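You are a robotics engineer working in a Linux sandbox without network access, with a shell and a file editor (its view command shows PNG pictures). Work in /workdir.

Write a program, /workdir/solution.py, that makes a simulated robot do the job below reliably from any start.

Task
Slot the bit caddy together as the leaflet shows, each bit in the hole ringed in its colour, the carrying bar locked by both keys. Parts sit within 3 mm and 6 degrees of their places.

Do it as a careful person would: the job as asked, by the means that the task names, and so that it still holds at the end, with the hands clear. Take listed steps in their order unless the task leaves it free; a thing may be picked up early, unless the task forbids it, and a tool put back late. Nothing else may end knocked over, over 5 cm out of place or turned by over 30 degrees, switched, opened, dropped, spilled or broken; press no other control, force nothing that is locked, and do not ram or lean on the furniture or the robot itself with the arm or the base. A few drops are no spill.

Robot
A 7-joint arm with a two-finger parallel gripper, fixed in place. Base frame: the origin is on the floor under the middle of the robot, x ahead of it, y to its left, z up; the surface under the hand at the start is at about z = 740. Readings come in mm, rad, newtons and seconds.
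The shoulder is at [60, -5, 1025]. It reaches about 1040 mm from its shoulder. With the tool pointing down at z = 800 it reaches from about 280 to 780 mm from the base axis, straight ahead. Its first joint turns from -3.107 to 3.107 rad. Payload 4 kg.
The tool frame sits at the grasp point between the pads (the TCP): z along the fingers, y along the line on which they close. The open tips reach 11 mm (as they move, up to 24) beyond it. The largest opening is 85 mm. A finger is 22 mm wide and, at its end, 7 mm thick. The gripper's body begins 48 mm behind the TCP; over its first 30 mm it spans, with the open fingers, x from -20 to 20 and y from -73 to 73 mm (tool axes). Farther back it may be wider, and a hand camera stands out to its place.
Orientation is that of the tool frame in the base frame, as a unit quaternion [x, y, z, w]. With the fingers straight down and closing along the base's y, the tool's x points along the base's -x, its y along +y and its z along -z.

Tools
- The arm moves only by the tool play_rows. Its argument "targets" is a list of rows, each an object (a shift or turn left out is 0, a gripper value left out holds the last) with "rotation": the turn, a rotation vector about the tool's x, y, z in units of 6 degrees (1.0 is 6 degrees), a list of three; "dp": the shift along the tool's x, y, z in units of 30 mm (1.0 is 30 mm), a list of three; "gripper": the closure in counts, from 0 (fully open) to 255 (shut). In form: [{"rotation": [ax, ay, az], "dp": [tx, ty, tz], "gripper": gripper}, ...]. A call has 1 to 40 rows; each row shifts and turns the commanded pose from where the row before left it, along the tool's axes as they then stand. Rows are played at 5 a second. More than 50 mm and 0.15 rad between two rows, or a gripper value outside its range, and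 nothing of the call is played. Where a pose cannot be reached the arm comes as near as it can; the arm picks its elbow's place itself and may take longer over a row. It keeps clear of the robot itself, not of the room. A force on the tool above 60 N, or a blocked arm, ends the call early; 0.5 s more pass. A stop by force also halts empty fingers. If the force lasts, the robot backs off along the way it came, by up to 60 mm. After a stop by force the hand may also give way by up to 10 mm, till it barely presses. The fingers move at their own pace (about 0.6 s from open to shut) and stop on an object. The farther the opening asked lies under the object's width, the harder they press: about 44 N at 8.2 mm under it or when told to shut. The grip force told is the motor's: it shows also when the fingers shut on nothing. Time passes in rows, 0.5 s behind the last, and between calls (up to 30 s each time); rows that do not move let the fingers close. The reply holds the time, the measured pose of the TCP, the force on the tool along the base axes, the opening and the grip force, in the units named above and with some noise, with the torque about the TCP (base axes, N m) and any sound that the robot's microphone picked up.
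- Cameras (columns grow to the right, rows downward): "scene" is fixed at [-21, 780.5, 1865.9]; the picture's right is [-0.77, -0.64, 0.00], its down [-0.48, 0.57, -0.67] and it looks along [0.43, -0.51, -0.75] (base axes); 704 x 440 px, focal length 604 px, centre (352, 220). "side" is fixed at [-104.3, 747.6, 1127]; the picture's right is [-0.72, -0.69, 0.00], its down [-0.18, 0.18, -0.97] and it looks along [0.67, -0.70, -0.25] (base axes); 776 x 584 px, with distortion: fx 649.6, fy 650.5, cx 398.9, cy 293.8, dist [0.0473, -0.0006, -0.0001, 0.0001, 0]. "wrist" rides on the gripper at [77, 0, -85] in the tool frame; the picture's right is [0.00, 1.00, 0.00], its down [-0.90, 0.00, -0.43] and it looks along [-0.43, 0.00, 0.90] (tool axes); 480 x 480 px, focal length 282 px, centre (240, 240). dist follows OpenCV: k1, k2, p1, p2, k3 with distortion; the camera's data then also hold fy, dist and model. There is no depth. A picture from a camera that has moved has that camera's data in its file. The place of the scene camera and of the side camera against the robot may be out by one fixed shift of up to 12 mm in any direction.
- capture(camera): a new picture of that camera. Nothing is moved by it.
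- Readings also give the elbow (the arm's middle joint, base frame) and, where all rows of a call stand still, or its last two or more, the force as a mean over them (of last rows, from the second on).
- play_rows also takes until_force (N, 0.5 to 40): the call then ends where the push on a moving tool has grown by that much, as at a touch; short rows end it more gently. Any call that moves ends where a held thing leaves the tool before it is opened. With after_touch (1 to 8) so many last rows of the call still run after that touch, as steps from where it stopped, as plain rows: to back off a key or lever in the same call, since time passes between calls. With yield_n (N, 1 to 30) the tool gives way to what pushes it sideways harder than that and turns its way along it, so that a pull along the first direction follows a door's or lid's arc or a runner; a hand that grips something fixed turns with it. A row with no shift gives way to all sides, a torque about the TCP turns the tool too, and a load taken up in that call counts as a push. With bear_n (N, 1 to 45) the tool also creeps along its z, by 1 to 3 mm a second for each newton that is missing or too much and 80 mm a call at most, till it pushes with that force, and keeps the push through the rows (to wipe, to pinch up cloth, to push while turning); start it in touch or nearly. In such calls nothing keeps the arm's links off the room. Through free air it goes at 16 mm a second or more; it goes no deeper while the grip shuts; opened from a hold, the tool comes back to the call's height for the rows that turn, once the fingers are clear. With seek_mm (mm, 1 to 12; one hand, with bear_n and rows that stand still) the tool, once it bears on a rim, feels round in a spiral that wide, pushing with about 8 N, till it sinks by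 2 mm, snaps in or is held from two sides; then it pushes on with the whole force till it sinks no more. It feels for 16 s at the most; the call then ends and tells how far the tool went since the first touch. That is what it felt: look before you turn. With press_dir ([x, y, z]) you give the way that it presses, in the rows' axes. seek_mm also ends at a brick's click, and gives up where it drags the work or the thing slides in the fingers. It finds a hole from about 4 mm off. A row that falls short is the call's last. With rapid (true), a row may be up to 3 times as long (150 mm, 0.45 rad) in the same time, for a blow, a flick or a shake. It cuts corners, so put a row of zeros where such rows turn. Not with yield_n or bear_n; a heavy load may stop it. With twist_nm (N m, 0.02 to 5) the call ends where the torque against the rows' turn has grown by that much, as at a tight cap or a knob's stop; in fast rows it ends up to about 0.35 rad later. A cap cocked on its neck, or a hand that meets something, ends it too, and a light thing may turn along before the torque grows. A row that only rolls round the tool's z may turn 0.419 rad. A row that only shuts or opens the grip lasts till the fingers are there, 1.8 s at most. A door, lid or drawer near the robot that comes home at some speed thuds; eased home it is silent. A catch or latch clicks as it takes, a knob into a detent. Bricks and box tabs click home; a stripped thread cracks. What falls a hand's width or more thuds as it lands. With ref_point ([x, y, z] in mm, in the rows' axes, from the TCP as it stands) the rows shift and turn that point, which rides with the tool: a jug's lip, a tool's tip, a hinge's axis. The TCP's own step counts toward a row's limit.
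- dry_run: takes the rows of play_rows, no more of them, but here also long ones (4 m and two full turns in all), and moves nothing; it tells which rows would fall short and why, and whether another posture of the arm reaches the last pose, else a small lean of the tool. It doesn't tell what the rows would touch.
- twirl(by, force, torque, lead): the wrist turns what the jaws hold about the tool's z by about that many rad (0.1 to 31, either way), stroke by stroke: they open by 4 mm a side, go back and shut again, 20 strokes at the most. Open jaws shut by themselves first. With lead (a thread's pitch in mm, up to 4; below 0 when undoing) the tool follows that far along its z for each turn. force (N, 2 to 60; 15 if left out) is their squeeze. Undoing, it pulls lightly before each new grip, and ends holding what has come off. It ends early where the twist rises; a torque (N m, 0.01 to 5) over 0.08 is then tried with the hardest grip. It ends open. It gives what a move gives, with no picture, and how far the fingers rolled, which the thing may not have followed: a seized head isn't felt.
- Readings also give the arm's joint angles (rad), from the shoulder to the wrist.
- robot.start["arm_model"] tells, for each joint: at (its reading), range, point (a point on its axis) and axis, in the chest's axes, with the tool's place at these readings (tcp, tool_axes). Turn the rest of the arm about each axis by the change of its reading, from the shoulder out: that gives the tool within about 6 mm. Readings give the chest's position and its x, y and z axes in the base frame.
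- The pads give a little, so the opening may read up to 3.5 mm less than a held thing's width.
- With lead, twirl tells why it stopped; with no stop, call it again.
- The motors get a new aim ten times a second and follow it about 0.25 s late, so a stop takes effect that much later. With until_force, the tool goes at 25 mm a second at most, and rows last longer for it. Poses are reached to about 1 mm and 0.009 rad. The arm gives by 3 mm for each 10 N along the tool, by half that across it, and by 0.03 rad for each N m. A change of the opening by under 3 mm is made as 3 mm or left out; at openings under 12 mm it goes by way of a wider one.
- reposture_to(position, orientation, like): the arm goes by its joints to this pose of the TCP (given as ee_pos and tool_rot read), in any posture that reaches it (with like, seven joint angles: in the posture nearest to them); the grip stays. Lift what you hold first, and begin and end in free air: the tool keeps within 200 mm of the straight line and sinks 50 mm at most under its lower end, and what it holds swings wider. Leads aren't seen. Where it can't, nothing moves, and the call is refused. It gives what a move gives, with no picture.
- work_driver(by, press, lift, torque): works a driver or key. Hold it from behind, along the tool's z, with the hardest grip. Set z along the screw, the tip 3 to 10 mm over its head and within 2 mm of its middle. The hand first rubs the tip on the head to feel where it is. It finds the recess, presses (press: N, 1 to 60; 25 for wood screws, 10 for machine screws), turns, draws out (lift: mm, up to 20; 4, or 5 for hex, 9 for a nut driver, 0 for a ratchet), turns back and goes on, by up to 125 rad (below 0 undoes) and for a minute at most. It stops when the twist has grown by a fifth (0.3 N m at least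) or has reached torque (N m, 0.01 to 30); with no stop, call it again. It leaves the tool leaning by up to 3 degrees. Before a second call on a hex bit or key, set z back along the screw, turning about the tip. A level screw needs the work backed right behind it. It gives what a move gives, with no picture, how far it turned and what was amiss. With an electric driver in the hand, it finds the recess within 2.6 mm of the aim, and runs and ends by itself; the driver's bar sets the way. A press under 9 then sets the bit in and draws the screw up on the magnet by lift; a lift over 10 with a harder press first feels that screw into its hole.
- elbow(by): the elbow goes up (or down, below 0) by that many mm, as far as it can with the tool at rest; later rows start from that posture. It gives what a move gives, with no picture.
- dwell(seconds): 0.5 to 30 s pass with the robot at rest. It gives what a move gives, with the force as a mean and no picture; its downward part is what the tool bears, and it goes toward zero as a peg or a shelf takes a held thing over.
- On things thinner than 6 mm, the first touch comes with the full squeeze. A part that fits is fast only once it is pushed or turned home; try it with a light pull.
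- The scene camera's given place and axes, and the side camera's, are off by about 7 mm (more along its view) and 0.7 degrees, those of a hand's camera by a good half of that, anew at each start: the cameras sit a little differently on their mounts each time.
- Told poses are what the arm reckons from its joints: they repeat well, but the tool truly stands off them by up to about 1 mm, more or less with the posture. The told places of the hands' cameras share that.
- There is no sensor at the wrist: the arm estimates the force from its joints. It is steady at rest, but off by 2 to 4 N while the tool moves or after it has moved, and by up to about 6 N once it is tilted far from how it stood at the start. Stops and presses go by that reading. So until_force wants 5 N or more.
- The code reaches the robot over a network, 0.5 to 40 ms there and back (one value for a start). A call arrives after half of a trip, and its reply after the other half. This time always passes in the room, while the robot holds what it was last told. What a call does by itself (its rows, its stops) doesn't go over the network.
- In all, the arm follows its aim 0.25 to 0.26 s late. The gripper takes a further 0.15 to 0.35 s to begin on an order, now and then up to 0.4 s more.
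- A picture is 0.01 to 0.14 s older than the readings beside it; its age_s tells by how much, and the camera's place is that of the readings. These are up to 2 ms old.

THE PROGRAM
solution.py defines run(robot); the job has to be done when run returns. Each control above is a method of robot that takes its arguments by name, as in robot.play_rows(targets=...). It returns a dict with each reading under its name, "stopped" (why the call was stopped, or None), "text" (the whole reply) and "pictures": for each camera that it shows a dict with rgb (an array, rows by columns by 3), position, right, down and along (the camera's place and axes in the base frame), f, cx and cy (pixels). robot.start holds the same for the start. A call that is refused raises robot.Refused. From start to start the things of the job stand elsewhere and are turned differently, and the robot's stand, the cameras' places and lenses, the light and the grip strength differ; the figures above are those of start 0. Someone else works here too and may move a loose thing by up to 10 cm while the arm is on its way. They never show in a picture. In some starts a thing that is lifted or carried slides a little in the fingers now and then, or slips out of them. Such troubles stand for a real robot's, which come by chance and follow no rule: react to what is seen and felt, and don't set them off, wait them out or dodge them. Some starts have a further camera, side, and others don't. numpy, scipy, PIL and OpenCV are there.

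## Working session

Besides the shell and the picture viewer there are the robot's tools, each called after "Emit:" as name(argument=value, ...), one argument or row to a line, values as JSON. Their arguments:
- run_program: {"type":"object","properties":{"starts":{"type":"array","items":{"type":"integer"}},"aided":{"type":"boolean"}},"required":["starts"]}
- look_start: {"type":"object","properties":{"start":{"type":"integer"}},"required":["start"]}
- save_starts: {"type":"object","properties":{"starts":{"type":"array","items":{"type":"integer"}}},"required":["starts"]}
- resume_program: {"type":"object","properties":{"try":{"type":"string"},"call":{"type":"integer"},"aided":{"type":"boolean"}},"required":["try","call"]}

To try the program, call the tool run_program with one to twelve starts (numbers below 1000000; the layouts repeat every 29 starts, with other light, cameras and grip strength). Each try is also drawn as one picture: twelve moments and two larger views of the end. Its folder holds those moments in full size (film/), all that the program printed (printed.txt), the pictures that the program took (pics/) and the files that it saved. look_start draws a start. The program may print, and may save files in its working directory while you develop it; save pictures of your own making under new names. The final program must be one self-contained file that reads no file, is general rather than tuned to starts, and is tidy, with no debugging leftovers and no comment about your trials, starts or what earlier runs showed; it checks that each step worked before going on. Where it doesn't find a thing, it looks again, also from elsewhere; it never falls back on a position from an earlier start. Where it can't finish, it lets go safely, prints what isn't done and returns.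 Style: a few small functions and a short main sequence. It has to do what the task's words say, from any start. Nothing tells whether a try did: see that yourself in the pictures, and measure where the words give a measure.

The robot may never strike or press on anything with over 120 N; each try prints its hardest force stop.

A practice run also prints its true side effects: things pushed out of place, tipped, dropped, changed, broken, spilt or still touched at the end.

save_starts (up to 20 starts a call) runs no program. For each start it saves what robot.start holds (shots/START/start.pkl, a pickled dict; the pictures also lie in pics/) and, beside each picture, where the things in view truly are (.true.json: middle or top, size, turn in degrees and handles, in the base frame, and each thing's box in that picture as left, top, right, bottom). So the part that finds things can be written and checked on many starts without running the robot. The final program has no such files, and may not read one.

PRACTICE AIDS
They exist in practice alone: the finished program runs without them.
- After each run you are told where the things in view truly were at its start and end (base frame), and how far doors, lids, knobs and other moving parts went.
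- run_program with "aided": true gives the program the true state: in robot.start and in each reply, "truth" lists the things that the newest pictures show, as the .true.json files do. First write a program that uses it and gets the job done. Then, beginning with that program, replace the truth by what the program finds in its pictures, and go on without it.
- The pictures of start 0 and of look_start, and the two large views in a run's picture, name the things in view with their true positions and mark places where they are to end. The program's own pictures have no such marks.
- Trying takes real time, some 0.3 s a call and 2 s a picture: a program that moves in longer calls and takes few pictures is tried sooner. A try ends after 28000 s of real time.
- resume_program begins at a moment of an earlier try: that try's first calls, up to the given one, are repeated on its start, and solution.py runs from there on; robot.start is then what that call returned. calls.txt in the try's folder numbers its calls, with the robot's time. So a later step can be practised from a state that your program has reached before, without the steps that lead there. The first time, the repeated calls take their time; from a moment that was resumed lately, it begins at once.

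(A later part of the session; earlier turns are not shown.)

```bash
cd /workdir; cat src/30_arm.py src/35_plan.py
```

```text
# ---------------------------------------------------------------- the arm

SHOULDER, HAND_LENGTH = np.array([60., -5., 1025.]), 309
UPPER_ARM, FOREARM = 420.8, 314.3
FOLDED, STRETCHED = 277, 727      # the wrist's least and greatest distance from the shoulder
CAMERA = np.array([76.9, 0., -84.6])


class Arm:
    """The robot, moved and read in the plate's frame."""

    def __init__(self, robot):
        self.robot = robot
        self.base = np.eye(4)      # the robot's base
        self.mount = np.eye(4)     # the wrist camera against its told pose
        self.white = None          # the tones of the plate in that camera's pictures
        self.offsets = []          # that pose against the hand's readings, in the base frame
        self.read(robot.start)
        self.aim = self.pose       # the commanded pose

    def read(self, reply):
        hand = pose(reply['ee_pos'], Rotation.from_quat(reply['tool_rot']).as_rotvec(degrees=True))
        self.pose, self.width, self.reply = self.base @ hand, reply['width'], reply

    def rebase(self, origin):
        """From now on, poses count from this origin."""
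        self.base, self.pose, self.aim = (inv(origin) @ T for T in (self.base, self.pose, self.aim))

    def wrist(self, hand):
        """The wrist's place for a pose, from the shoulder."""
        return apply(hand, -HAND_LENGTH * UP) - apply(self.base, SHOULDER)

    def overreach(self, hand):
        """How much too far away a pose is. Where the wrist would bend by over 114 degrees, the elbow has to help."""
        wrist = self.wrist(hand)
        bend = max(np.arccos(np.clip(unit(wrist) @ hand[:3, 2], -1, 1)) - np.radians(114), 0)
        reach = FOREARM * np.cos(bend) + np.sqrt(UPPER_ARM ** 2 - (FOREARM * np.sin(bend)) ** 2)
        return norm(wrist) - min(reach, STRETCHED)

    def drawn_in(self, hand):
        """The pose, shifted towards the robot as far as it takes to reach it."""
        while self.overreach(hand) > 1 and norm(self.wrist(hand)[:2]) > 50:
            hand = moved(hand, -2 * unit(self.wrist(hand) * (1, 1, 0)))
        return hand

    def split(self, hand):
        """A pose as place, lean, heading and the heading's bearing from the shoulder; the last joint
        keeps in range while the heading stays within half a turn of that bearing."""
        lean = swing(-UP, hand[:3, 2])
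        level = pose(turn=-lean) @ hand
        out = hand[:3, 3] - apply(self.base, SHOULDER)
        bearing, heading = np.degrees(np.arctan2([out[1], level[1, 0]], [out[0], level[0, 0]]))
        return np.r_[hand[:3, 3], lean[:2], bearing + (heading - bearing + 180) % 360 - 180, bearing]

    def strain(self, hand):
        """How awkward a pose is for the arm."""
        far, near, (*_, heading, bearing) = self.overreach(hand), FOLDED - norm(self.wrist(hand)), self.split(hand)
        if max(far, near) > 0:
            return np.inf
        return (max(far + 45, 0) / 25) ** 2 + (max(near + 100, 0) / 50) ** 2 + (abs(heading - bearing) / 125) ** 6

    def between(self, start, end, step):
        """Poses on the straight way."""
        a, b = self.split(start)[:6], self.split(end)[:6]
        n = int(np.ceil(max(norm((b - a)[:3]) / step, norm((b - a)[3:]) / min(7, step), 1)))
        return [pose(s[:3], (*s[3:5], 0)) @ hand_at((0, 0, 0), s[5]) for s in np.linspace(a, b, n + 1)[1:]]

    def route(self, goal, height):
        """The corners of a way at some height; the hand hangs plumb on it if it would else fold the arm too far."""
        corners = [moved(T, (height - T[2, 3]) * UP) for T in (self.aim, goal)]
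        if min(norm(self.wrist(T)) for T in self.between(*corners, 15)) < FOLDED:
            corners[1:1] = [hand_at(T[:3, 3], self.split(T)[5]) for T in corners]
        return corners

    def play(self, way, opening=None, **options):
        """Plays one row for each pose; tells whether all were played without a stop."""
        for i in range(0, len(way), 40):
            chain = [self.aim] + way[i:i + 40]
            rows = [{'dp': list(T[:3, 3] / 30), 'rotation': list(turn_of(T) / 6)}
                    for T in (inv(a) @ b for a, b in zip(chain, chain[1:]))]
            if opening is not None:
                rows[0]['gripper'] = int(np.clip(round((85.3 - opening) * 3), 0, 255))
            self.read(self.robot.play_rows(targets=rows, **options))
            self.aim = chain[-1]
            if self.reply['stopped'] or norm((self.pose - self.aim)[:3, 3]) > 8:
                self.aim = self.stop_on(chain)
                return False
        return True

    def stop_on(self, chain):
        """The commanded pose after an early end: on the rows' line, as far as the hand got."""
        stops = []
        for a, b in zip(chain, chain[1:]):
            line, step = (b - a)[:3, 3], inv(a) @ b
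            share = np.clip((self.pose - a)[:3, 3] @ line / (line @ line + 1e-9), 0, 1)
            stops.append(a @ pose(share * step[:3, 3], share * turn_of(step)))
        stop = min(stops, key=lambda T: norm((T - self.pose)[:3, 3]) + norm(turn_of(inv(T) @ self.pose)))
        return stop if norm((stop - self.pose)[:3, 3]) < 4 else self.pose

    def go(self, *goals, step=42, **options):
        """Moves through the goals in straight lines, pausing at each."""
        way = []
        for goal in goals:
            way += self.between(way[-1] if way else self.aim, goal, step) + [goal]
        return self.play([self.drawn_in(T) for T in way], **options)

    def grip(self, opening):
        self.play([self.aim] * 2, opening)

    def unwind(self, place):
        """Goes by the joints to a place high in free air, in the plain posture: hand down, elbow up, no joint wound."""
        place = apply(inv(self.base), place)
        bearing = np.arctan2(*(place - SHOULDER)[1::-1])
        hand = hand_at(place, np.degrees(bearing))
        self.read(self.robot.reposture_to(position=list(place), like=[bearing, .5, 0, 1.2, 0, 1.4, 0],
                                          orientation=list(Rotation.from_matrix(hand[:3, :3]).as_quat())))
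        self.aim = self.base @ hand

    def trim(self):
        """In free air, lets the commanded pose follow a lasting offset of the measured one."""
        error = inv(self.aim) @ self.pose
        self.aim = self.aim @ pose(.3 * error[:3, 3], .3 * turn_of(error))

    def look(self):
        view = View(self.robot.capture(camera='wrist')['pictures']['wrist'], self.pose, self.width, self.white)
        self.offsets.append(view.eye - apply(inv(self.base) @ self.pose, CAMERA))
        view.told = self.base @ moved(view.told, -np.mean(self.offsets, axis=0))
        view.camera = view.told @ self.mount
        return view


def eye_at(place, heading=0, lean=25):
    """The hand's pose that puts its camera at this place; at a lean of 25 it looks straight down."""
    return hand_at(place, heading, lean) @ pose(-CAMERA)


# ---------------------------------------------------------------- planning

HOVER = 45      # how far the open hand stands back from a grip
Plan = namedtuple('Plan', 'cost grip spin seat')


def clearance(things, hands, opening, load=None):
    """The least gap between the things and the hand at these poses, with the points of a load in it."""
    points = hand_shape(round(opening)).skin
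    points = apply(np.array(hands), points if load is None else np.vstack([points, load])).reshape(-1, 3)
    gap, low, high = 99, points.min(0) - 15, points.max(0) + 15
    for thing in things:
        corners = apply(thing.pose, thing.shape.corners)
        least, most = corners.min(0), corners.max(0)
        if (least < high).all() and (most > low).all():
            near = ((points > least - 15) & (points < most + 15)).all(1)
            gap = min(gap, thing.distance(points[near]).min(initial=99))
    return gap


def crowding(arm, things, grip, hand, seat):
    """How awkward it is to come to a pose with the open hand and to leave it with the part, or the reverse."""
    hover, drawn = backed(hand, HOVER), moved(hand, -(seat.depth + 5) * seat.way)
    gap = clearance(things, [hand], grip.width)
    if gap > .8:
        gap = min(gap, clearance(things, [hand, backed(hand, 20), hover, moved(hover, 50 * UP)], grip.opening),
                  clearance(things, [drawn, moved(drawn, 40 * UP)], grip.width))
    strain = max(arm.strain(hand), *(min(arm.strain(T), 10) for T in (hover, drawn)))
    return strain + (6 / gap ** 1.5 if gap > .8 else np.inf)


def tilt_cost(hand):
    return 12 * hand[2, 1] ** 2 + (1 + hand[2, 2]) ** 2 if hand[2, 2] < -.2 else np.inf


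def lying_seats(arm, things, bit, block):
    """Free places on the mat around the block to lay a bit down on, turned so that it is easy to stand up
    from there and cannot roll far towards the bench's edge."""
    radius = bit.shape.radius
    lying = pose((0, 0, radius), (0, 90 - np.degrees((radius - SHANK) / HEAD), 0)) @ pose(-HEAD * UP)
    grip, seats = Grip(backed(hand_at((0, 0, 80), 0, 60), 21), 2 * radius + 24, 2 * radius, 0, SIDEWAYS), []
    for u, v, yaw in product(range(-165, 166, 15), range(-140, 141, 20), range(0, 360, 30)):
        place = block.pose @ at(u, v, 0, yaw) @ lying
        body = apply(place, bit.shape.corners)
        room = min(*(MAT_SIZE - abs(body[:, :2]).max(0)),
                   *(thing.distance(body + 20 * UP * (thing.shape is BENCH)).min() for thing in things))
        if room > 12:
            risk = max(-60 - place[0, 3], 0) / 40
            seats.append(Seat(place, -UP, 0, 5 + 5 * bit.laid + 60 / room + risk + arm.strain(place @ grip.hand)))
    seats = [seat._replace(cost=seat.cost + crowding(arm, things, grip, seat.pose @ grip.hand, seat))
             for seat in sorted(seats, key=lambda seat: seat.cost)[:150]]
    return sorted(seats, key=lambda seat: seat.cost)[:16]


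def blindness(things, hand, seat):
    """The cost of a hand's pose from which its camera cannot look down on a part that goes into its seat."""
    marks = seat.pose[:3, 3] - np.outer((seat.depth + 1, seat.depth + 15), seat.way)
    eye = apply(hand, CAMERA) - (seat.depth + seat.lead) * seat.way
    hidden = np.any([thing.hides(marks, eye, 1) for thing in things if thing.shape is not BENCH], axis=0)
    return 2 * hidden.mean() + 16 * max(.85 - unit(eye - marks[0])[2], 0)


def best_plan(arm, things, part, grips, seats):
    """The easiest way to take a part to one of the seats."""
    order, queue = count(), []

    def offer(cost, *stage):
        if cost < 50:
            heappush(queue, (cost, next(order), stage))

    @lru_cache(None)
    def best_seat(i):
        best = (np.inf, None)
        for seat, spin in product(seats, part.spins):
            seat = seat._replace(pose=seat.pose @ at(yaw=spin))
            hand = seat.pose @ grips[i].hand
            cost = seat.cost + tilt_cost(hand)
            if cost + arm.strain(hand) < best[0] and seat.way @ hand[:3, 2] > 0:
                cost += crowding(arm, things, grips[i], hand, seat)
                if cost < best[0] and part.name in BITS and seat.depth:
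                    cost += blindness(things, hand, seat)
                best = min(best, (cost, seat), key=lambda b: b[0])
        return best

    for (i, grip), spin in product(enumerate(grips), part.spins):
        hand = part.pose @ at(yaw=spin) @ grip.hand
        if hand[2, 2] < -.6:
            cost = grip.cost + tilt_cost(hand) + 3 * part.failures[grip.hand.tobytes()]
            offer(cost + arm.strain(hand), i, spin, cost, hand)
    while queue:
        total, _, (i, spin, cost, hand) = heappop(queue)
        if hand is not None:
            offer(cost + crowding(arm, things, grips[i], hand, Seat(part.pose)), i, spin, cost, None)
        elif cost is not None:
            offer(total + best_seat(i)[0], i, spin, None, None)
        else:
            return Plan(total, grips[i], spin, best_seat(i)[1])
    return Plan(np.inf, None, None, None)
```

```bash
cd /workdir; sed -n 1,260p src/40_job.py
```

```text
# ---------------------------------------------------------------- the workplace

LOOKOUTS = [(u, v, 300) for i, v in enumerate(range(450, -501, -190)) for u in (-90, 100)[::(-1) ** i]]


def around(place):
    """Four lookouts over a place."""
    return rectangle(50, 60, 270, (np.clip(place[0], -60, 110), place[1]))


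class Workplace:
    """What is known of the things on the bench, and the moves and looks that find it out."""

    def __init__(self, robot):
        self.arm, self.parts = Arm(robot), kit_parts()
        self.gables, self.bits, (self.bar, *self.keys) = self.parts[:2], self.parts[8:16], self.parts[16:]
        self.bench, self.plate = Thing('bench', BENCH, at()), Thing('plate', PLATE, at())
        self.block, self.holder = Thing('block', BLOCK), Thing('key holder', KEY_HOLDER)
        self.held = self.in_hand = self.grip = self.origin = None

    def things(self, but=None):
        return [thing for thing in (self.bench, self.plate, self.block, self.holder, *self.parts)
                if thing.pose is not None and thing is not but]

    def free_holes(self, bit):
        feet = [other.pose[:3, 3] for other in self.bits if other is not bit and not other.lost]
        return [hole for hole in apply(self.block.pose, BLOCK_HOLES) if all(norm(hole - foot) > 10 for foot in feet)]

    def look(self):
        if self.held:
            self.held.pose = self.arm.pose @ self.in_hand
        return self.arm.look()

    def clear_route(self, goal, opening):
        """The lowest way to a pose that clears everything, even if the load slides down."""
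        arm, things = self.arm, self.things(self.held)
        load = self.held and np.vstack([apply(self.in_hand, self.held.shape.skin) - drop * T[2, :3]
                                        for drop, T in ((0, goal), (25, goal), (25, arm.aim))])
        for height in np.arange(max(arm.aim[2, 3], goal[2, 3]), 400, 15):
            route = arm.route(goal, height)
            way = route[:1] + [T for a, b in zip(route, route[1:]) for T in arm.between(a, b, 15)]
            if all(clearance(things, [arm.drawn_in(T)], width, load) > 10
                   for T in way for width in {arm.width, opening}):
                break
        return route

    def travel(self, goal, opening=None):
        """Moves to a pose over the things; if a joint comes to its end, starts afresh from the plain posture."""
        arm = self.arm
        for _ in range(2):
            route = self.clear_route(goal, arm.width if opening is None else opening)
            if opening is not None and abs(opening - arm.width) > 15:
                arm.go(route[0])
                arm.grip(opening)
            if arm.go(*route, goal, step=30 if self.held else 42, opening=opening):
                return arm.trim()
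            if arm.reply['stopped']:
                break
            self.unwind()
        raise Trouble('the arm was stopped on its way')

    def unwind(self):
        arm = self.arm
        arm.go(arm.route(arm.aim, max(arm.aim[2, 3], 250))[0])
        arm.unwind(np.array([-50, np.clip(arm.aim[1, 3], -300, 300), 330]))

    def find_plate(self):
        """Finds the plate in the scene's picture, then from above it, and makes it the origin."""
        arm = self.arm
        arm.unwind(arm.aim[:3, 3])
        for side in (1, -1, 1, -1):
            for camera in ('scene', 'wrist'):
                score, place = spot_plate(arm.robot.capture(camera=camera)['pictures'][camera], 740 - TABLE)
                log('plate', camera, score, vec(place))
                if score < .6:
                    break
                arm.rebase(arm.base @ place)
                arm.go(eye_at((0, 0, 320), 0, 15), opening=85)
            else:
                if self.calibrate(side):
                    return
            arm.go(arm.base @ hand_at((400, 250 * side, 1050)), opening=85)
        raise Trouble('the base plate is not to be seen')

    def calibrate(self, side):
        """Measures the plate exactly, by sight and touch, and with it how the camera sits on the hand."""
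        arm, views = self.arm, []
        for eye in (eye_at((0, -90, 250), -90, 0), eye_at((0, -60, 270)), eye_at((0, 60, 270)),
                    eye_at((0, 90, 250), 90, 0), eye_at((60, 0, 170), 0, 0)):
            arm.go(eye)
            views.append(arm.look())

        def put(x):
            arm.mount = pose(x[:3], x[3:6])
            self.plate.pose = at(x[6], x[7], top, x[8])
            for view, slack in zip(views, x[9:].reshape(-1, 6)):
                view.camera = view.told @ arm.mount @ pose(slack[:3], slack[3:])

        def matches():
            spread = [6] * 3 + [.6] * 3 + [10, 10, 3] + ([.3] * 3 + [.04] * 3) * len(views)
            support = adjust(views, self.plate, [], put, spread, (16, 10, 6, 3, 2, 2))
            log('calibration', support, top, vec(arm.mount), vec(self.plate.pose), np.mean(arm.offsets, 0))
            return support > .8

        top = 0
        if not matches():
            return False
        above = self.plate.pose @ hand_at((-55 * side, 0, 45))
        arm.go(above)
        arm.grip(0)
        arm.go(moved(above, -35 * UP), step=2, until_force=7)
        top = arm.pose[2, 3] - reach_of_tips(0)
        arm.go(moved(above, 20 * UP))
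        if abs(top) > 6 or not matches():
            return False
        mat = views[1].pixels(apply(self.plate.pose, box((-110, -100, 100, 110), range(-100, 101, 10), (MAT,))))
        arm.white = tones_of(np.median(views[1].colours(mat), axis=0) / BACKDROPS['mat'])
        arm.rebase(self.plate.pose)
        self.plate.pose = at()
        return True

    def survey(self, lookouts):
        views = []
        for place in lookouts:
            self.travel(eye_at(place), 85)
            views.append(self.look())
        return views

    def spot(self, thing, views, lenience=0, feet=(MAT,)):
        """Puts a thing where some pictures most likely show it, and tells whether that is sure."""
        if thing in self.bits:
            space = np.mgrid[-184:300:4, -640:500:4, TABLE + 6:86:4].astype('f4').reshape(3, -1).T
            holes = self.free_holes(thing) + [thing.seats[0].pose[:3, 3]]
            support = spot_bit(views, thing, self.things(thing), space, holes)
            for hole in holes:
                if support and norm(thing.middle - hole - thing.shape.middle) < 5 and thing.pose[2, 2] > .97:
                    thing.pose = pose(hole)
        else:
            support = spot_wood(views, thing, self.things(thing), np.add(feet, 10 * (thing is self.bar)))
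        thing.lost = support + lenience < (.55 if thing in self.bits else .6 if len(feet) == 1 else .72)
        log('  spot', thing.name, round(support, 2), thing.pose is not None and (vec(thing.pose)[:3], thing.pose[:3, 2].round(2), vec(thing.pose)[5]))
        return not thing.lost

    def take_stock(self):
        """Finds the block and the parts, the biggest first."""
        views = self.survey(LOOKOUTS)
        if not self.spot(self.block, views):
            self.find(self.block)
        for part in sorted(self.parts, key=lambda part: (part in self.bits, -np.ptp(part.shape.corners[:, 0]))):
            self.spot(part, views)
        for part in self.parts:
            if part.lost:
                self.find(part)
        self.holder.pose = moved(self.keys[0].pose, (self.keys[1].pose - self.keys[0].pose)[:3, 3] / 2)

    def find(self, thing):
        """Looks again for a thing, by turns around its likeliest place and everywhere from new lookouts."""
        for i, shift in enumerate((None, (30, 60, -30), None, (-30, -60, -30), None)):
            if shift or thing.pose is not None:
                lookouts = np.add(LOOKOUTS, shift) if shift else around(thing.middle)
                if self.spot(thing, self.survey(lookouts), .035 * i, range(TABLE, WINDOW, 6)):
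                    return
        raise Trouble(f'the {thing.name} is not to be seen')

    def measure(self, part, views, scale):
        """Refines a part's pose from close pictures, of which the last must show it clearly."""
        others = self.things(part)
        support = fit(views, part, others, scale * part.doubt)
        last = fit(views[-1:], Thing(part.name, part.shape, part.pose), others, .4 * part.doubt)
        log('  measured', part.name, round(support, 2), round(last, 2), vec(part.pose)[:3], part.pose[:3, 2].round(2))
        if support < (.45 if part in self.bits else .55) or last < .35:
            raise Trouble(f'the {part.name} is not where it was')

    def inspect(self, part, hand):
        """Measures a part from three sides of the hand's pose for it; returns the pictures."""
        views = []
        for shift in ((0, 40, 0), (-60, 0, 0), (0, -40, 0)):
            for back in range(HOVER + 30, 200, 20):
                goal = backed(hand, back) @ pose(shift)
                if clearance(self.things(), [goal], 85) > 12:
                    break
            self.travel(goal, 85)
            views.append(self.look())
        if part in self.bits and not part.stands:
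            near = apply(part.pose, CROWN * UP) + np.mgrid[-18:19:3, -18:19:3, -18:19:3].reshape(3, -1).T
            log('  respot', spot_bit(views, part, self.things(part), near))
            self.measure(part, views, .7)
        else:
            self.measure(part, views, 2)
        return views

    def sits(self, part, seat, views):
        """Looks for a part in its seat and on the way into it; tells whether it is in."""
        guesses = [(1 - out / 150, moved(seat.pose, -out * seat.way)) for out in range(0, 21, 5)]
        support = best_fit(part, guesses, lambda: fit(views, part, self.things(), (1, 1, 1.5, .5, .5, .3)), .85)
        log('  sits', round(support, 2), vec(inv(seat.pose) @ part.pose))
        miss, part.lost = apply(seat.pose, part.shape.middle) - part.middle, support < .65
        return not part.lost and norm(miss) < 4.5 and miss @ seat.way < 2.3


# ---------------------------------------------------------------- the job

class Job(Workplace):
    """Taking parts and putting them in."""

    def plan(self, part, grips, seats):
        arm, things = self.arm, self.things(part)
        plan = best_plan(arm, things, part, grips, seats)
        if part in self.bits and not part.stands and plan.cost > 9:
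            lying = best_plan(arm, things, part, grips, lying_seats(arm, things, part, self.block))
            plan = min(plan, lying, key=lambda plan: plan.cost)
        if not plan.grip:
            raise Trouble(f'there is no room to take the {part.name}')
        log('  plan', round(plan.cost, 1), 'w', plan.grip.width, vec(plan.grip.hand)[:3], plan.grip.hand[:3, 2].round(2), 'src', arm.split(part.pose @ at(yaw=plan.spin) @ plan.grip.hand).round(), 'dst', arm.split(plan.seat.pose @ plan.grip.hand).round(), plan.seat.depth)
        self.grip = plan.grip
        return plan

    def pick(self, part, grips, seats, lift=32):
        """Looks at a part closely and takes it; returns the seat that it is to go to."""
        arm, plan = self.arm, self.plan(part, grips, seats)
        views = self.inspect(part, part.pose @ at(yaw=plan.spin) @ plan.grip.hand)
        plan = self.plan(part, grips, seats)
        part.pose, grip = part.pose @ at(yaw=plan.spin), plan.grip
        self.travel(backed(part.pose @ grip.hand, HOVER), grip.opening)
        self.measure(part, views + [self.look()], .7)
        hand = (upright(part.pose) if part.stands and lift else part.pose) @ grip.hand
        if not arm.go(backed(hand, 35), hand, step=5, until_force=8):
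            raise Trouble(f'the fingers met something at the {part.name}')
        arm.grip(0)
        if not grip.width - 4.5 < arm.width < grip.width + 1.5:
            raise Trouble(f'the fingers missed the {part.name}')
        miss = inv(arm.pose) @ part.pose @ grip.hand
        self.in_hand = pose(miss[:3, 3] * (1, 0, 1), turn_of(miss) * (0, 1, 0)) @ inv(grip.hand)
        self.held = part
        self.origin = Seat(part.pose, -UP, (24 if part in self.bits else 15) * (part.stands and part is not self.bar))
        arm.go(moved(arm.aim, lift * UP), step=8)
        self.check_hold()
        return plan.seat

    def check_hold(self):
        """Makes sure that a part that has just been lifted is still well between the fingers."""
        in_hand = self.in_hand
        if self.origin.depth:
            self.check_grip(self.look())
        if self.arm.width < self.grip.width - 5 or self.slid(-UP) > 10:
            raise Trouble(f'the {self.held.name} slipped')
        self.in_hand = in_hand

    def slid(self, way):
        """How far the held part seems to have slid that way in the fingers."""
        shift = self.arm.pose @ (self.in_hand - inv(self.grip.hand)) @ np.r_[self.held.shape.middle, 1]
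        return max(shift[:3] @ way, 0)

    def check_grip(self, view, floors=()):
        """Measures how the held part has turned or slid in the fingers. If it has touched something, floors holds
        the heights of the rim and the bottom that it may rest on."""
        part, hand, play, things = self.held, self.arm.pose, self.grip.play, self.things()
        start, shown = part.pose, len(view.visible(part, things)[0])
```

```bash
cd /workdir; sed -n 261,505p src/40_job.py; cat build.sh; cat dev/hooks.py dev/t3.py
```

```text
        frame = at(*apply(hand, 15 * UP), np.degrees(np.arctan2(-hand[0, 1], hand[1, 1])))
        falls = [unit(UP + share * start[:3, :3] @ self.origin.pose[2, :3])
                 for share in ((0, 1, 99) if play is SIDEWAYS else (0,))]
        guesses = [(1, start)] + [(.88, moved(start, -drop * fall)) for drop in range(4, 33, 4) for fall in falls]
        if floors:
            guesses = [(weight, moved(start, (height - start[2, 3]) * UP))
                       for weight, height in zip((1.05, .88, .95), (*floors, start[2, 3]))]

        def refine():
            spread = np.multiply(play, (1, 1, .1 if floors else 1, 1, 1, 1))
            support = fit([view], part, things, spread, frame, painted=play is SIDEWAYS)
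            return support * min(len(view.visible(part, things)[0]) / (shown + 1), 1) ** .5

        support = best_fit(part, guesses, refine, .88)
        log('  in hand', round(support, 2), vec(inv(frame) @ part.pose @ inv(start) @ frame), bool(floors))
        if support > .65:
            if play is FIRM:
                _, aside, rise = (inv(frame) @ part.pose @ inv(start) @ frame)[:3, 3]
                part.pose = moved(start, frame[:3, :3] @ (0, aside, rise * (abs(rise) > 3.5)))
            self.in_hand = inv(hand) @ part.pose

    def sight(self, place, host, depth=0):
        """Measures the held part and the host of its seat in one picture; returns the goal, which has this place
        in the host, as seen from here. Given the seat's depth, the part rests on its rim or its bottom."""
        if self.arm.width < self.grip.width - 5:
            raise Trouble(f'the {self.held.name} slipped out')
        view, seen, goal = self.look(), Thing(host.name, host.shape, host.pose), host.pose @ place
        slides = host is self.bar
        support = fit([view], seen, self.things(host), (.7, 2 if slides else .7, .5, 0, 0, .15), pose(goal[:3, 3]))
        log('  host', round(support, 2), (seen.pose @ place - goal)[:3, 3].round(2))
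        if support > .6:
            goal = seen.pose @ place
            if slides:
                host.pose = seen.pose
        self.check_grip(view, (goal[2, 3] + depth, goal[2, 3]) if depth else ())
        return goal

    def aim_at(self, goal, tip, way, misses):
        """The likeliest pose of a seat that is seen at the goal, after the held part's tip has missed its opening
        from some poses of the hand (pose, how surely). A part that lies in a gable already is swung about that."""
        sway, centre = unit(np.cross(self.arm.pose[:3, 1], way)), apply(goal, tip)
        grid = np.array(list(product(np.arange(-6, 6.1, .2), np.arange(-4, 4.1, .2))))
        offsets = grid @ [sway, np.cross(way, sway)]
        belief = 1 / (1 + (norm(grid / (.6 + self.grip.play[4] / 5, .65), axis=1)) ** 2) ** 2
        for hand, surety in misses:
            distance = norm(np.cross(centre + offsets - apply(hand @ self.in_hand, tip), way), axis=1)
            belief *= 1 - surety * np.exp(-(distance / .65) ** 4)
        offset, hinge = offsets[belief.argmax()], np.inf if self.origin.way[2] else 224
        return pose(centre + offset, np.degrees(np.cross(way, offset)) / hinge) @ moved(goal, -centre)

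    def enter(self, seat, host):
        """Feels the held part into the opening of its seat, peck by peck; returns the seat's pose as it was found."""
        arm, way, depth = self.arm, seat.way, seat.depth
        forward, place = way @ seat.pose[:3, :3], inv(host.pose) @ seat.pose
        tip = forward * (self.held.shape.corners @ forward).max()
        gently = self.grip.play in (SIDEWAYS, BALANCED) or host is self.bar
        seen, misses = self.sight(place, host), []

        def way_left():
            return (apply(seen, tip) - apply(arm.pose @ self.in_hand, tip)) @ way

        for peck in range(24 if gently else 12):
            trial = self.aim_at(seen, tip, way, [(host.pose @ hand, surety) for hand, surety in misses])
            hand = trial @ inv(self.in_hand)
            if hand[:3, 2] @ (seat.pose @ self.grip.hand)[:3, 2] < .94 or hand[2, 2] > 0:
                raise Trouble(f'the {self.held.name} has turned in the fingers')
            arm.go(moved(hand, -way * max(way_left() + 3 * (peck > 0), depth + 3)), step=10)
            arm.trim()
            arm.go(moved(hand, (10 + self.slid(way) - depth) * way),
                   step=1.2 if gently else 2, until_force=7 if gently else 12)
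            if way_left() + self.slid(way) < depth - 7:
                log('  pecks', peck + 1)
                return trial
            misses.append((inv(host.pose) @ hand, .3))
            if peck in (0, 4, 11, 18) or host is self.bar:
                seen = self.sight(place, host, depth * -way[2])
            misses.append((inv(host.pose) @ arm.pose, .9))
            if way_left() < 6:
                log('  pecks', peck + 1, 'bottom')
                return trial
        raise Trouble(f'the {self.held.name} does not go in')

    def slide_to(self, goal, force, step):
        """Moves the held part to a pose, unless something pushes back twice."""
        for _ in range(2):
            if self.arm.go(goal @ inv(self.in_hand), step=step, until_force=force):
                break

    def approach(self, seat):
        """Brings the held part before a seat, farther from it if it touches there; returns the hand's pose."""
        hover = moved(seat.pose @ inv(self.in_hand), -(seat.depth + seat.lead) * seat.way)
        if self.origin.way[2]:
            self.travel(moved(seat.swerve @ hover, 15 * UP))
        if not self.arm.go(seat.swerve @ hover, hover, step=4, until_force=15):
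            hover = moved(hover, -14 * seat.way)
            self.arm.go(seat.swerve @ hover, hover, step=4, until_force=15)
        return hover

    def insert(self, seat, host):
        """Brings the held part to a seat and pushes it home."""
        arm, way, hover = self.arm, seat.way, self.approach(seat)
        try:
            goal = self.enter(seat, host) if seat.depth else self.sight(inv(host.pose) @ seat.pose, host)
        except Trouble:
            arm.go(moved(arm.aim, (hover - arm.aim)[:3, 3] @ way * way), hover, step=8)
            raise
        if not way[2]:
            self.slide_to(goal, 10, 5)
        elif seat.depth:
            arm.go(moved(goal @ inv(self.in_hand), (4 + self.slid(way)) * way), step=3, until_force=12)
        else:
            self.slide_to(moved(goal, 1.5 * way), 8, 2)
        log('  left', round((goal - arm.pose @ self.in_hand)[:3, 3] @ way, 1))

    def let_go(self):
        arm = self.arm
        self.held.pose, self.held = arm.pose @ self.in_hand, None
        arm.grip(self.grip.opening)
        arm.go(backed(arm.aim, HOVER), step=15)

    def pat(self, part, seat):
        """Pushes a part that has been let go the rest of its way down with the shut fingertips."""
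        hand = seat.pose @ self.grip.hand
        gap = apply(seat.pose, part.shape.corners)[:, 2].max() - apply(hand, hand_shape(0).corners)[:, 2].min()
        self.travel(moved(hand, (gap + 30) * UP), 0)
        self.arm.go(moved(hand, (gap - 3) * UP), step=3, until_force=15)
        self.arm.go(moved(hand, (gap + 30) * UP), step=10)

    def recover(self, part):
        """Gets the hand empty and clear after a mishap, putting back what it still holds."""
        arm = self.arm
        if self.held and arm.width > self.grip.width - 5:
            try:
                self.insert(self.origin, self.block if part in self.bits else self.plate)
            except Trouble:
                self.slide_to(moved(arm.aim @ self.in_hand, -60 * UP), 8, 3)
            self.let_go()
            part.lost = not self.sits(part, self.origin, [self.look()])
        else:
            self.held, part.lost = None, True
            arm.grip(arm.width + 8)
            arm.go(backed(arm.aim, HOVER), step=15)
        part.failures[self.grip and self.grip.hand.tobytes()] += 1

    def confirm(self, part, seat):
        """Lets go and checks that the part sits in the caddy, patting it down if it does not."""
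        self.let_go()
        part.home = self.sits(part, seat, [self.look()])
        if not part.home:
            if seat.way[2]:
                self.pat(part, seat)
            part.home = self.sits(part, seat, self.survey(around(seat.pose[:3, 3])))
        if not part.home:
            print(f'The {part.name} does not sit yet.')
        else:
            part.pose = moved(seat.pose, (part.pose - seat.pose)[:3, 3] * (1, 1, 0) * (part is self.bar))

    def stand_up(self, bit):
        """Puts a loose bit into a free hole of the block, or else lays it where that will be easier."""
        loose = [other.middle for other in self.bits if other is not bit and not other.lost and not other.stands]
        seats = [Seat(pose(hole), -UP, 24, sum(max(100 - norm(hole - place), 0) for place in loose) / 25)
                 for hole in self.free_holes(bit)]
        seat = self.pick(bit, side_grips(bit) + bit.grips, seats)
        self.insert(seat, self.block)
        self.let_go()
        bit.laid += not seat.depth
        bit.lost = not self.sits(bit, seat, [self.look()])

    def slot(self, part):
        """Takes a board or a standing bit to its place in the caddy."""
        seat = self.pick(part, part.grips, part.seats)
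        self.insert(seat, self.plate)
        self.confirm(part, seat)

    def thread(self, bar):
        """Pushes the bar through one gable till it balances there or, taken between the gables, through the other."""
        if abs(bar.middle[2] - WINDOW - 9) > 12:
            seat = self.pick(bar, bar.grips, bar.seats)
            self.insert(seat, self.gables[int(seat.way[1] < 0)])
            return self.let_go()
        way = np.array([0, -np.sign(bar.middle[1]), 0])
        seat = self.pick(bar, bar_grips(80), [Seat(at(0, 0, WINDOW, 90), way, 37.5)], lift=0)
        self.origin = Seat(moved(seat.pose, (0, bar.middle[1], 0)), way, 0)
        self.slide_to(self.origin.pose, 10, 2)
        self.insert(seat, self.gables[int(way[1] > 0)])
        self.confirm(bar, seat)
        for key, side in zip(self.keys, (1, -1)):
            key.seats = [key_seat(np.copysign(1, bar.middle[1]) * side)]

    def lock(self, key):
        """Puts a key through the bar; the first, at the end that stands out more, draws the bar to the middle."""
        arm, bar, goal = self.arm, self.bar, key.seats[0]
        seat = self.pick(key, key.grips, [goal._replace(pose=moved(goal.pose, bar.middle * (1, 1, 0)))])
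        self.insert(seat, bar)
        excess = (arm.pose @ self.in_hand - goal.pose)[1, 3]
        if key is self.keys[0] and excess * np.sign(goal.pose[1, 3]) > 0:
            arm.go(moved(arm.pose, 2 * UP))
            arm.go(moved(arm.aim, (0, -excess - .7 * np.sign(excess), 0)), step=1, until_force=10)
        bar.pose = moved(bar.pose, (0, -bar.middle[1], 0))
        self.confirm(key, seat._replace(pose=moved(seat.pose, (0, (goal.pose - seat.pose)[1, 3], 0))))

    def advance(self, part):
        """One try at a part's next move."""
        log('=====', part.name); STATE['tag'] = part.name.split()[0]
        move = {'bar': self.thread, 'key': self.lock}.get(part.name, self.slot if part.stands else self.stand_up)
        try:
            if self.arm.reply['joint angles'][5] < .2:
                self.unwind()
            move(part)
        except (Trouble, self.arm.robot.Refused) as trouble:
            print(f'Trying again: {trouble}.'); log('TROUBLE', trouble)
            self.recover(part)

    def persist(self, part, done, tries):
        """Works on a part until done(part) holds; tells whether it does."""
        for left in range(tries, -1, -1):
            if part.lost:
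                self.find(part)
            if done(part) or not left:
                return done(part)
            self.advance(part)

    def stand_up_bits(self):
        """Stands the loose bits in the block, the uppermost first, before the caddy is in the way."""
        for _ in range(2):
            for bit in sorted(self.bits, key=lambda bit: np.inf if bit.lost else -bit.middle[2]):
                self.persist(bit, lambda bit: bit.stands, 3)

    def assemble(self, part):
        if not self.persist(part, lambda part: part.home, 7):
            raise Trouble(f'the {part.name} could not be put in')


def run(robot):
    job = Job(robot)
    try:
        job.find_plate()
        job.take_stock()
        job.stand_up_bits()
        for part in job.parts:
            job.assemble(part)
        print('The caddy is complete.')
    except (Trouble, robot.Refused) as trouble:
        print(f'Stopped: {trouble}. Not in place:', ', '.join(part.name for part in job.parts if not part.home))
    job.arm.go(moved(job.arm.aim, 60 * UP))
#!/bin/bash
cd /workdir
if [ "$1" = final ]; then cat src/*.py > solution.py; else cat src/*.py dev/hooks.py ${1:+dev/$1.py} > solution.py; fi
cat src/*.py > dev/core.py
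python -m py_compile solution.py && wc -l solution.py


# ================= development hooks =================
import pickle, time, traceback
np.set_printoptions(suppress=True, linewidth=220)
LOG = open('log.txt', 'w', buffering=1)
def log(*a): print(*a, file=LOG)
def fmt(T): return f"{T[:3, 3].round(1)}"
def vec(T): return np.r_[T[:3, 3], turn_of(T)].round(2)
STATE = {'n': 0, 'tag': '', 'truth': {}, 'job': None}
_play = Arm.play
def play(self, poses, opening=None, **o):
    ok = _play(self, poses, opening, **o); r = self.reply; e = self.pose @ inv(poses[-1])
    log(f" {r['time']:.1f} n{len(poses)} {fmt(self.pose)} e{(self.pose - poses[-1])[:3, 3].round(1)}{turn_of(e).round(1)} F{np.round(self.base[:3,:3] @ r['wrist_force'], 0)} w{r['width']}",
        f"q{np.round(r['joint angles'], 1)}" if len(poses) > 8 and not o else '', o or '', (r['stopped'] or '')[:(38 if 'as was asked' in (r['stopped'] or '') else 200)], r.get('sound') or '', [l for l in r['text'].split('\n') if 'out of reach' in l] or '')
    note_truth(self, r.get('truth'))
    return ok
def note_truth(arm, truth):
    job = STATE['job']; STATE['last'] = truth or STATE.get('last')
    if not job or job.arm.white is None: return
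    for t in truth or []:
        c = np.array(t['centre'], float); seen = STATE['truth'].setdefault(t['name'], [])
        if not any(norm(c - o) < 2.5 for o in seen):
            p = apply(arm.base, c); held = job.held and norm(p - arm.pose[:3, 3]) < 90 and job.held.name.split()[-1] in t['name']
            if held: log('   T held', t['name'], apply(inv(arm.pose), p).round(1), t['tilt'])
            else:
                if STATE['tag'] not in ('cal', 'survey'): log('   T NEW', t['name'], p.round(), t['yaw'], t['tilt'])
                seen.append(c)
Arm.play = play
_look = Arm.look
def look(self):
    cap = self.robot.capture
    box_ = {}
    class R:
        def capture(s, camera): box_['r'] = cap(camera=camera); return box_['r']
    robot, self.robot = self.robot, R()
    try: v = _look(self)
    finally: self.robot = robot
    STATE['n'] += 1; job = STATE['job']; truth = box_['r'].get('truth')
    name = f"v{STATE['n']:03d}_{STATE['tag']}"
    pickle.dump({'pic': box_['r']['pictures']['wrist'], 'hand': self.pose, 'w': self.width, 'base': self.base, 'mount': self.mount, 'white': self.white, 'truth': truth,
                 'things': [(t.name, t.pose) for t in job.things()] if job else [], 'held': job and job.held and (job.held.name, job.in_hand)}, open(name + '.pkl', 'wb'))
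    log('  look', name); note_truth(self, truth)
    return v
Arm.look = look
_init = Job.__init__
def init(self, robot): _init(self, robot); STATE['job'] = self
Job.__init__ = init

_stock = Job.take_stock
NOM=[at(-55,370,MAT),at(-55,425,MAT),at(133,0,MAT,90),at(70,310,MAT,90),at(130,310,MAT,90),at(-55,209,MAT),at(-55,262,MAT),at(-55,315,MAT)]+[None]*8+[at(-133,0,-14,90),at(-105,-250,MAT),at(-105,-320,MAT)]
def take_stock(self):
    STATE['tag'] = 'survey'; _stock(self); bad = []
    for p in self.parts:
        if p in self.bits:
            c = STATE['truth'].get(p.name + ' boring bit')
            e = 99 if p.lost else norm(apply(p.pose, 43.5 * UP) - apply(self.arm.base, c[-1])) if c else -1
        else: e = 99 if p.lost else min(norm((p.pose - T)[:3, 3]) for q, T in zip(self.parts, NOM) if q.name == p.name)
        if e > 4: bad.append(f'{p.name} {e:.0f}')
    log('STOCK', bad)
    if bad: print('STOCK', bad)
    if any(b.split()[0] not in BITS for b in bad):
        for p, T in zip(self.parts, NOM):
            if T is not None: p.pose, p.lost = T, False
        self.holder.pose = at(-105, -285, MAT)
Job.take_stock = take_stock
_run = run
def run(robot):
    STATE['tag'] = 'cal'
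    try: _run(robot)
    except Exception: log(traceback.format_exc()); print('crash', traceback.format_exc()[-300:])
```

```bash
cd /workdir; diff src_017/20_view.py src/20_view.py; cat dev/off.py dev/test_stock.py; python -c "
import cv2; print(cv2.__version__, hasattr(cv2,'createLineSegmentDetector'))"; df -h /workdir | tail -1; du -sh runs
```

```text
265c265
<     """For each direction from a bit's foot to its head, how well a shank there stands out from both its sides."""
---
>     """For each direction from a bit's foot to its head, how well a shank there shows both its edges."""
269,273c269,271
<         side = unit(np.cross(ways[:, None], view.eye - spine))
<         left, *inner, right = (tones_of(view.colours(view.pixels(spine + s * side))) for s in (-7, -2, 0, 2, 7))
<         contrast = np.minimum(*(norm(np.mean(inner, 0) - beside, axis=-1) for beside in (left, right)))
<         seen = view.sample(view.clear, view.pixels(spine))
<         total, number = total + (seen * contrast ** 2 / (contrast ** 2 + .15 ** 2)).sum(1), number + seen.sum(1)
---
>         side = SHANK * unit(np.cross(ways[:, None], view.eye - spine))
>         left, right = (view.edginess(edge, ways[:, None], 1.2) for edge in (spine - side, spine + side))
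>         total, number = total + np.sqrt(left * right).sum(1), number + view.sample(view.clear, view.pixels(spine)).sum(1)
import sys; sys.path.insert(0,'/workdir/dev')
from core import *
import pickle,glob,time
np.set_printoptions(suppress=True, linewidth=220)
def vec(T): return np.r_[T[:3, 3], turn_of(T)].round(2)
@lru_cache(None)
def white_of(D):
    d=pickle.load(open(sorted(glob.glob(D+'/v*_survey.pkl'))[0],'rb')); c=load(sorted(glob.glob(D+'/v*_cal.pkl'))[-4],d['base'],d['mount'])
    return tones_of(np.median(c.colours(c.pixels(box((-110, -100, 100, 110), range(-100, 101, 10), (MAT,)))),axis=0)/BACKDROPS['mat'])
def load(f,base=None,mount=None):
    d=pickle.load(open(glob.glob(f+'*.pkl')[0] if not f.endswith('pkl') else f,'rb'))
    if 'hand' in d:
        b=d['base'] if base is None else base; hand=b@inv(d['base'])@d['hand']
    else:
        b=base; T=np.eye(4); T[:3,:3]=d['R']; T[:3,3]=d['p']; hand=b@T
    v=View(d['pic'],hand,d.get('w',85),d.get('white') if d.get('white') is not None else None if '_cal' in f else white_of(f.rsplit('/',1)[0])); v.told=b@v.told; v.camera=v.told@(d['mount'] if mount is None else mount); v.d=d
    return v
def calib(views,shape=None):
    plate=Thing('plate',shape or PLATE); out={}
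    def put(x):
        out['m']=pose(x[:3],x[3:6]); plate.pose=at(x[6],x[7],0,x[8]); out['x']=x
        for view,slack in zip(views,x[9:].reshape(-1,6)): view.camera=view.told@out['m']@pose(slack[:3],slack[3:])
    s=adjust(views,plate,[],put,[6]*3+[.6]*3+[10,10,3]+([.3]*3+[.04]*3)*len(views),(16,10,6,3,2,2))
    return s,plate.pose,out['m'],out['x'][9:].reshape(-1,6)
def draw(v,things,others=(),scale=3,crop=None,gamma=.7,pad=25):
    im=cv2.resize((255*(v.rgb/255)**gamma).astype(np.uint8),None,fx=scale,fy=scale,interpolation=cv2.INTER_CUBIC); allp=[]
    for t in things:
        P,n=v.outline(t,others); px=v.pixels(apply(t.pose,P)); allp.append(px)
        if not len(P): continue
        f,ok=v.match(px,n,2); good=ok&(abs(((f-px)*n).sum(1))<.8)
        for (x,y),g in zip(px,good): cv2.circle(im,(int((x+.5)*scale),int((y+.5)*scale)),1,(0,255,255) if g else (255,0,255),-1)
    allp=np.vstack(allp)
    if crop is None and len(allp): lo=np.clip(allp.min(0)-pad,0,480).astype(int); hi=np.clip(allp.max(0)+pad,0,480).astype(int); crop=(*lo,*hi)
    if crop: im=im[int(crop[1]*scale):int(crop[3]*scale),int(crop[0]*scale):int(crop[2]*scale)]
    return im[::-1,::-1]
def tile(ims,out='/tmp/a.png',width=1600):
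    rows=[[]]
    for i in ims:
        if sum(j.shape[1]+3 for j in rows[-1])+i.shape[1]>width and rows[-1]: rows.append([])
        rows[-1].append(i)
    R=[np.hstack([np.pad(i,((0,max(j.shape[0] for j in r)-i.shape[0]+3),(0,3),(0,0))) for i in r]) for r in rows]
    w=max(r.shape[1] for r in R); cv2.imwrite(out,np.vstack([np.pad(r,((0,0),(0,w-r.shape[1]),(0,0))) for r in R])[:,:,::-1])
SH={'gab':GABLE,'tra':TENONED_RAIL,'ten':TENONED_RAIL,'rai':SIDE_RAIL,'sid':SIDE_RAIL,'div':DIVIDER,'bar':BAR,'key':KEY,'pla':PLATE,'ben':BENCH,'blo':BLOCK}
def world(v): return [Thing(n,SH.get(n[:3]) if n.split()[0] not in BITS else BitShape(BITS[n.split()[0]][0]),p) for n,p in v.d['things']]
def get10(n):
    D='/workdir/runs/010_start0/'; base,M=pickle.load(open(D+'cal.pk','rb')); f=glob.glob(D+f'v{n:03d}*.pkl')[0]
    v=load(f,base,M); W=world(v); t=[w for w in W if w.name==f.split('_')[-2]][0]
    if v.d['held']: t.pose=v.hand.pose@v.d['held'][1]
    return v,t,W
def get(s,n,run='011'):
    f=glob.glob(f'/workdir/runs/{run}_start{s}/v{n:03d}*.pkl')[0]; v=load(f); W=world(v); t=None
    if v.d['held']:
        T=v.hand.pose@v.d['held'][1]; t=min([w for w in W if w.name==v.d['held'][0]],key=lambda w:norm((w.pose-T)[:3,3])); t.pose=T
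    return v,t,W
from off import *
import core, truth
core.vec=vec; core.STATE={}
L=[]
core.log=lambda *a: L.append(' '.join(map(str,a)))
NOM=[at(-55,370,MAT),at(-55,425,MAT),at(133,0,MAT,90),at(70,310,MAT,90),at(130,310,MAT,90),at(-55,209,MAT),at(-55,262,MAT),at(-55,315,MAT)]+[None]*8+[at(-133,0,-14,90),at(-105,-250,MAT),at(-105,-320,MAT)]
def job_of(run,s):
    D=f'/workdir/runs/{run}_start{s}/'
    V=[load(f) for f in sorted(glob.glob(D+'v*_survey.pkl'))][:12]
    c=load(sorted(glob.glob(D+'v*_cal.pkl'))[-4],V[0].d['base'],V[0].d['mount'])
    j=Job.__new__(Job); j.parts=kit_parts(); j.bits,(j.bar,*j.keys)=j.parts[8:16],j.parts[16:]
    j.bench,j.plate=Thing('bench',BENCH,at()),Thing('plate',PLATE,at()); j.block,j.holder=Thing('block',BLOCK),Thing('key holder',KEY_HOLDER)
    j.white=tones_of(np.median(c.colours(c.pixels(box((-110, -100, 100, 110), range(-100, 101, 10), (MAT,)))),axis=0)/BACKDROPS['mat']); j.held=None
    j.survey=lambda l:V; j.find=lambda t:None
    return j,V
if __name__=='__main__':
  for s in map(int,sys.argv[2:]):
    j,V=job_of(sys.argv[1],s); t=time.time(); L.clear(); S={}
    sp=j.spot
    def spot(th,v,*a):
        r=sp(th,v,*a); S[id(th)]=float(L[-1].split('(')[0].split('False')[0].split()[-1]); return r
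    j.spot=spot
    j.take_stock(); B=truth.bits(s); out=[]
    for p in j.parts:
        if p in j.bits: e=99 if p.lost else norm(apply(p.pose,43.5*UP)-B[p.name][0]) if p.name in B else -1
        else: e=99 if p.lost else min(norm((p.pose-T)[:3,3]) for q,T in zip(j.parts,NOM) if q.name==p.name)
        out.append(f"{p.name[:3]}{'' if p.lost or p.stands else '*'} {S[id(p)]:.2f}/{e:.0f}"+('!!' if e>4 else ''))
    print(s,f'{time.time()-t:.0f}s blk {S[id(j.block)]}/{norm(j.block.pose[:2,3]-(30,-310)):.0f}',' '.join(out),flush=True)
4.12.0 True
/dev/vda        252G  9.9G   72G  13% /
8.3G	runs
```

```bash
cd /workdir; cat dev/t4.py dev/sm.sh dev/sec.sh dev/test_plan4.py dev/truth.py | cut -c1-260; grep -n "TROUBLE" runs/017_start303/log.txt; grep -n "look v" runs/017_start303/log.txt | tail -42 | head -8
```

```text
_stock = Job.take_stock
NOM=[at(-55,370,MAT),at(-55,425,MAT),at(133,0,MAT,90),at(70,310,MAT,90),at(130,310,MAT,90),at(-55,209,MAT),at(-55,262,MAT),at(-55,315,MAT)]+[None]*8+[at(-133,0,-14,90),at(-105,-250,MAT),at(-105,-320,MAT)]
def take_stock(self):
    STATE['tag'] = 'survey'; _stock(self); bad = []
    for p in self.parts:
        if p in self.bits:
            c = STATE['truth'].get(p.name + ' boring bit')
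            e = 99 if p.lost else norm(apply(p.pose, 43.5 * UP) - apply(self.arm.base, c[-1])) if c else -1
        else: e = 99 if p.lost else min(norm((p.pose - T)[:3, 3]) for q, T in zip(self.parts, NOM) if q.name == p.name)
        if e > 4: bad.append(f'{p.name} {e:.0f}')
    log('STOCK', bad)
    if bad: print('STOCK', bad)
    if any(b.split()[0] not in BITS for b in bad):
        for p, T in zip(self.parts, NOM):
            if T is not None: p.pose, p.lost = T, False
        self.holder.pose = at(-105, -285, MAT)
Job.take_stock = take_stock
_run = run
def run(robot):
    STATE['tag'] = 'cal'
    try: _run(robot)
    except Exception: log(traceback.format_exc()); print('crash', traceback.format_exc()[-300:])
Job.stand_up_bits = lambda self: None
_assemble = Job.assemble
def assemble(self, part):
    if part.name in ('gable', 'bar', 'key'): _assemble(self, part)
Job.assemble = assemble
#!/bin/bash
# sm.sh RUNDIR : one line per part with anything unusual (all if 2nd arg)
python - "$@" <<'P'
import sys,re
for d in sys.argv[1:]:
    L=open(f'/workdir/runs/{d}/log.txt').read().split('=====')
    out=[]
    st=[l for l in L[0].split('\n') if l.startswith('STOCK')]
    for sec in L[1:]:
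        lines=sec.split('\n'); name=lines[0].strip()[:6]; s=''
        for l in lines[1:]:
            t=l.split()
            if not t: continue
            if t[0]=='pecks' and (int(t[1])>2): s+=f' p{t[1]}'
            if t[0]=='left' and abs(float(t[1]))>1.6: s+=f' L{t[1]}'
            if t[0]=='sits':
                v=[float(x) for x in re.findall(r'-?\d+\.?\d*',l)]
                if v[0]<.8 or max(map(abs,v[1:4]))>1.6: s+=f' s{v[0]}({v[1]:.0f},{v[2]:.0f},{v[3]:.0f})'
            if t[0]=='TROUBLE': s+=' !'+' '.join(t[1:])[:34]
            if t[0]=='spot': s+=f' spot{t[2]}'
            if t[0]=='plan' and ('bar' in name or t[3]=='14'): s+=f' w{t[3]}' if f' w{t[3]}' not in s else ''
        if s: out.append(name+':'+s)
    t=re.findall(r'\n (\d+)\.\d n',L[-1])
    print(d,*st,len(L)-1,'moves',t[-1:] ,'|',' | '.join(out))
P
#!/bin/bash
# sec.sh RUNDIR NAME NTH [from-pattern] : the log of a part's nth move, without travel lines
python - "$@" <<'P'
import sys,re
d,name,n=sys.argv[1:4]; pat=sys.argv[4] if len(sys.argv)>4 else None; N=int(sys.argv[5]) if len(sys.argv)>5 else 40
S=[s for s in open(f'/workdir/runs/{d}/log.txt').read().split('=====')[1:] if s.split('\n')[0].strip().startswith(name)][int(n)]
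L=S.split('\n')
if pat: L=L[max(0,[i for i,l in enumerate(L) if re.search(pat,l)][0]-1):]
out=[];last=None
for l in L:
    if re.search(r' w8[45]\.\d',l) and 'stopped' not in l: continue
    if l.startswith('   T held'):
        if out: out[-1]+=' T'+l[l.index('['):]
        continue
    l=re.sub(r'\]\[[^\]]*\] F','] F',l); l=re.sub(r' +',' ',l).replace("{'until_force': ",'U').replace('}','').replace('the force on the to','').replace('np.float64','').replace('array','').replace('[ ','[')
    if l.startswith(' look') and out: out[-1]+=' '+l.split()[1][:4]; continue
    out.append(l[:150])
print('\n'.join(out[:N]))
P
from test_stock import *
from sim import arm_of
import sim,os
def tscene(s,noise,seed):
    j=Job.__new__(Job); j.parts=kit_parts(); j.bits,(j.bar,*j.keys)=j.parts[8:16],j.parts[16:]
    j.bench,j.plate=Thing('bench',BENCH,at()),Thing('plate',PLATE,at()); j.block,j.holder=Thing('block',BLOCK,at(30,-310,MAT)),Thing('key holder',KEY_HOLDER,at(-105,-285,MAT)); j.held=None; j.arm=arm_of(s)
    for p,T in zip(j.parts,sim.NOM): p.pose,p.lost=T,False
    W=[j.bench,j.plate,j.block]
    T=truth.bits(s); B=pickle.load(open(f'/tmp/bits{s}.pk','rb')) if os.path.exists(f'/tmp/bits{s}.pk') else None; rng=np.random.default_rng(s); r2=np.random.default_rng(seed)
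    for b in j.bits:
        c,y,t=T[b.name]
        if t<10: b.pose=at(c[0],c[1],c[2]-43.5); continue
        C=[]
        for g in(1,-1):
            a=np.array([g*np.sin(np.radians(y))*np.sin(np.radians(t)),-g*np.cos(np.radians(y))*np.sin(np.radians(t)),np.cos(np.radians(t))])
            if B and (t<72 or t>100): a=B[b.name][:3,2]
            b.pose=pose(c,swing(UP,a))@pose(-43.5*UP); sk=apply(b.pose,b.shape.skin)
            if abs(W[0].distance(sk).min())<2: b.pose=moved(b.pose,-W[0].distance(sk).min()*UP)
            pen=min(o.distance(apply(b.pose,b.shape.skin)).min() for o in W[:3])
            C.append(((a@B[b.name][:3,2] if B else min(pen,-1)+.1*rng.random()),b.pose))
        b.pose=moved(max(C,key=lambda x:x[0])[1],noise*r2.normal(size=3))
    return j
def handle(s,j):
    out=[]
    for rnd in range(2):
      for bit in sorted(j.bits,key=lambda b:-b.middle[2]):
        for k in range(3):
            if bit.stands: break
            loose=[o.middle for o in j.bits if o is not bit and not o.stands]
            seats=[Seat(pose(h),-UP,24,sum(max(100-norm(h-p),0) for p in loose)/25) for h in j.free_holes(bit)]
            try: p=j.plan(bit,side_grips(bit)+bit.grips,seats)
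            except Trouble: out.append(bit.name[:3]+' NONE!!'); break
            out.append(f"{bit.name[:3]} {p.cost:.0f}/{'pinch' if p.grip.width==14 else 'shank' if p.grip.width==8 else 'head'}{'-tight' if p.grip.opening==p.grip.width+4 else ''}{'' if p.seat.depth else '-lay'}")
            bit.pose=p.seat.pose; bit.laid+=not p.seat.depth
    return out
if __name__=='__main__':
  for s in map(int,sys.argv[3:]):
    t=time.time(); print(s,', '.join(handle(s,tscene(s,float(sys.argv[1]),int(sys.argv[2])+s))),f'{time.time()-t:.0f}s',flush=True)
import json,glob,numpy as np,pickle
def things(s):
    T={}
    for f in glob.glob(f'/workdir/shots/{s%29}/pics/*.true.json'):
        for t in json.load(open(f))['things']: T[(t['name'],tuple(t['centre']))]=t
    return list(T.values())
def kit(s):
    t=[t for t in things(s) if t['name']=='tenoned rail'][0]
    yaw=t['yaw']+90; a=np.radians(yaw)
    return np.array([t['centre'][0]-133*np.cos(a),t['centre'][1]-133*np.sin(a),776]),yaw
def bits(s):
    o,yaw=kit(s); a=np.radians(yaw); R=np.array([[np.cos(a),-np.sin(a),0],[np.sin(a),np.cos(a),0],[0,0,1]])
    return {t['name'].split()[0]:(R.T@(np.array(t['centre'])-o),t['yaw']-yaw,t['tilt']) for t in things(s) if 'bit' in t['name']}
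541:TROUBLE the arm was stopped on its way
589:TROUBLE the divider is not where it was
574:  look v106_divider
576:  look v107_divider
578:  look v108_divider
583:  look v109_divider
585:  look v110_divider
587:  look v111_divider
593:  look v112_divider
595:  look v113_divider
```

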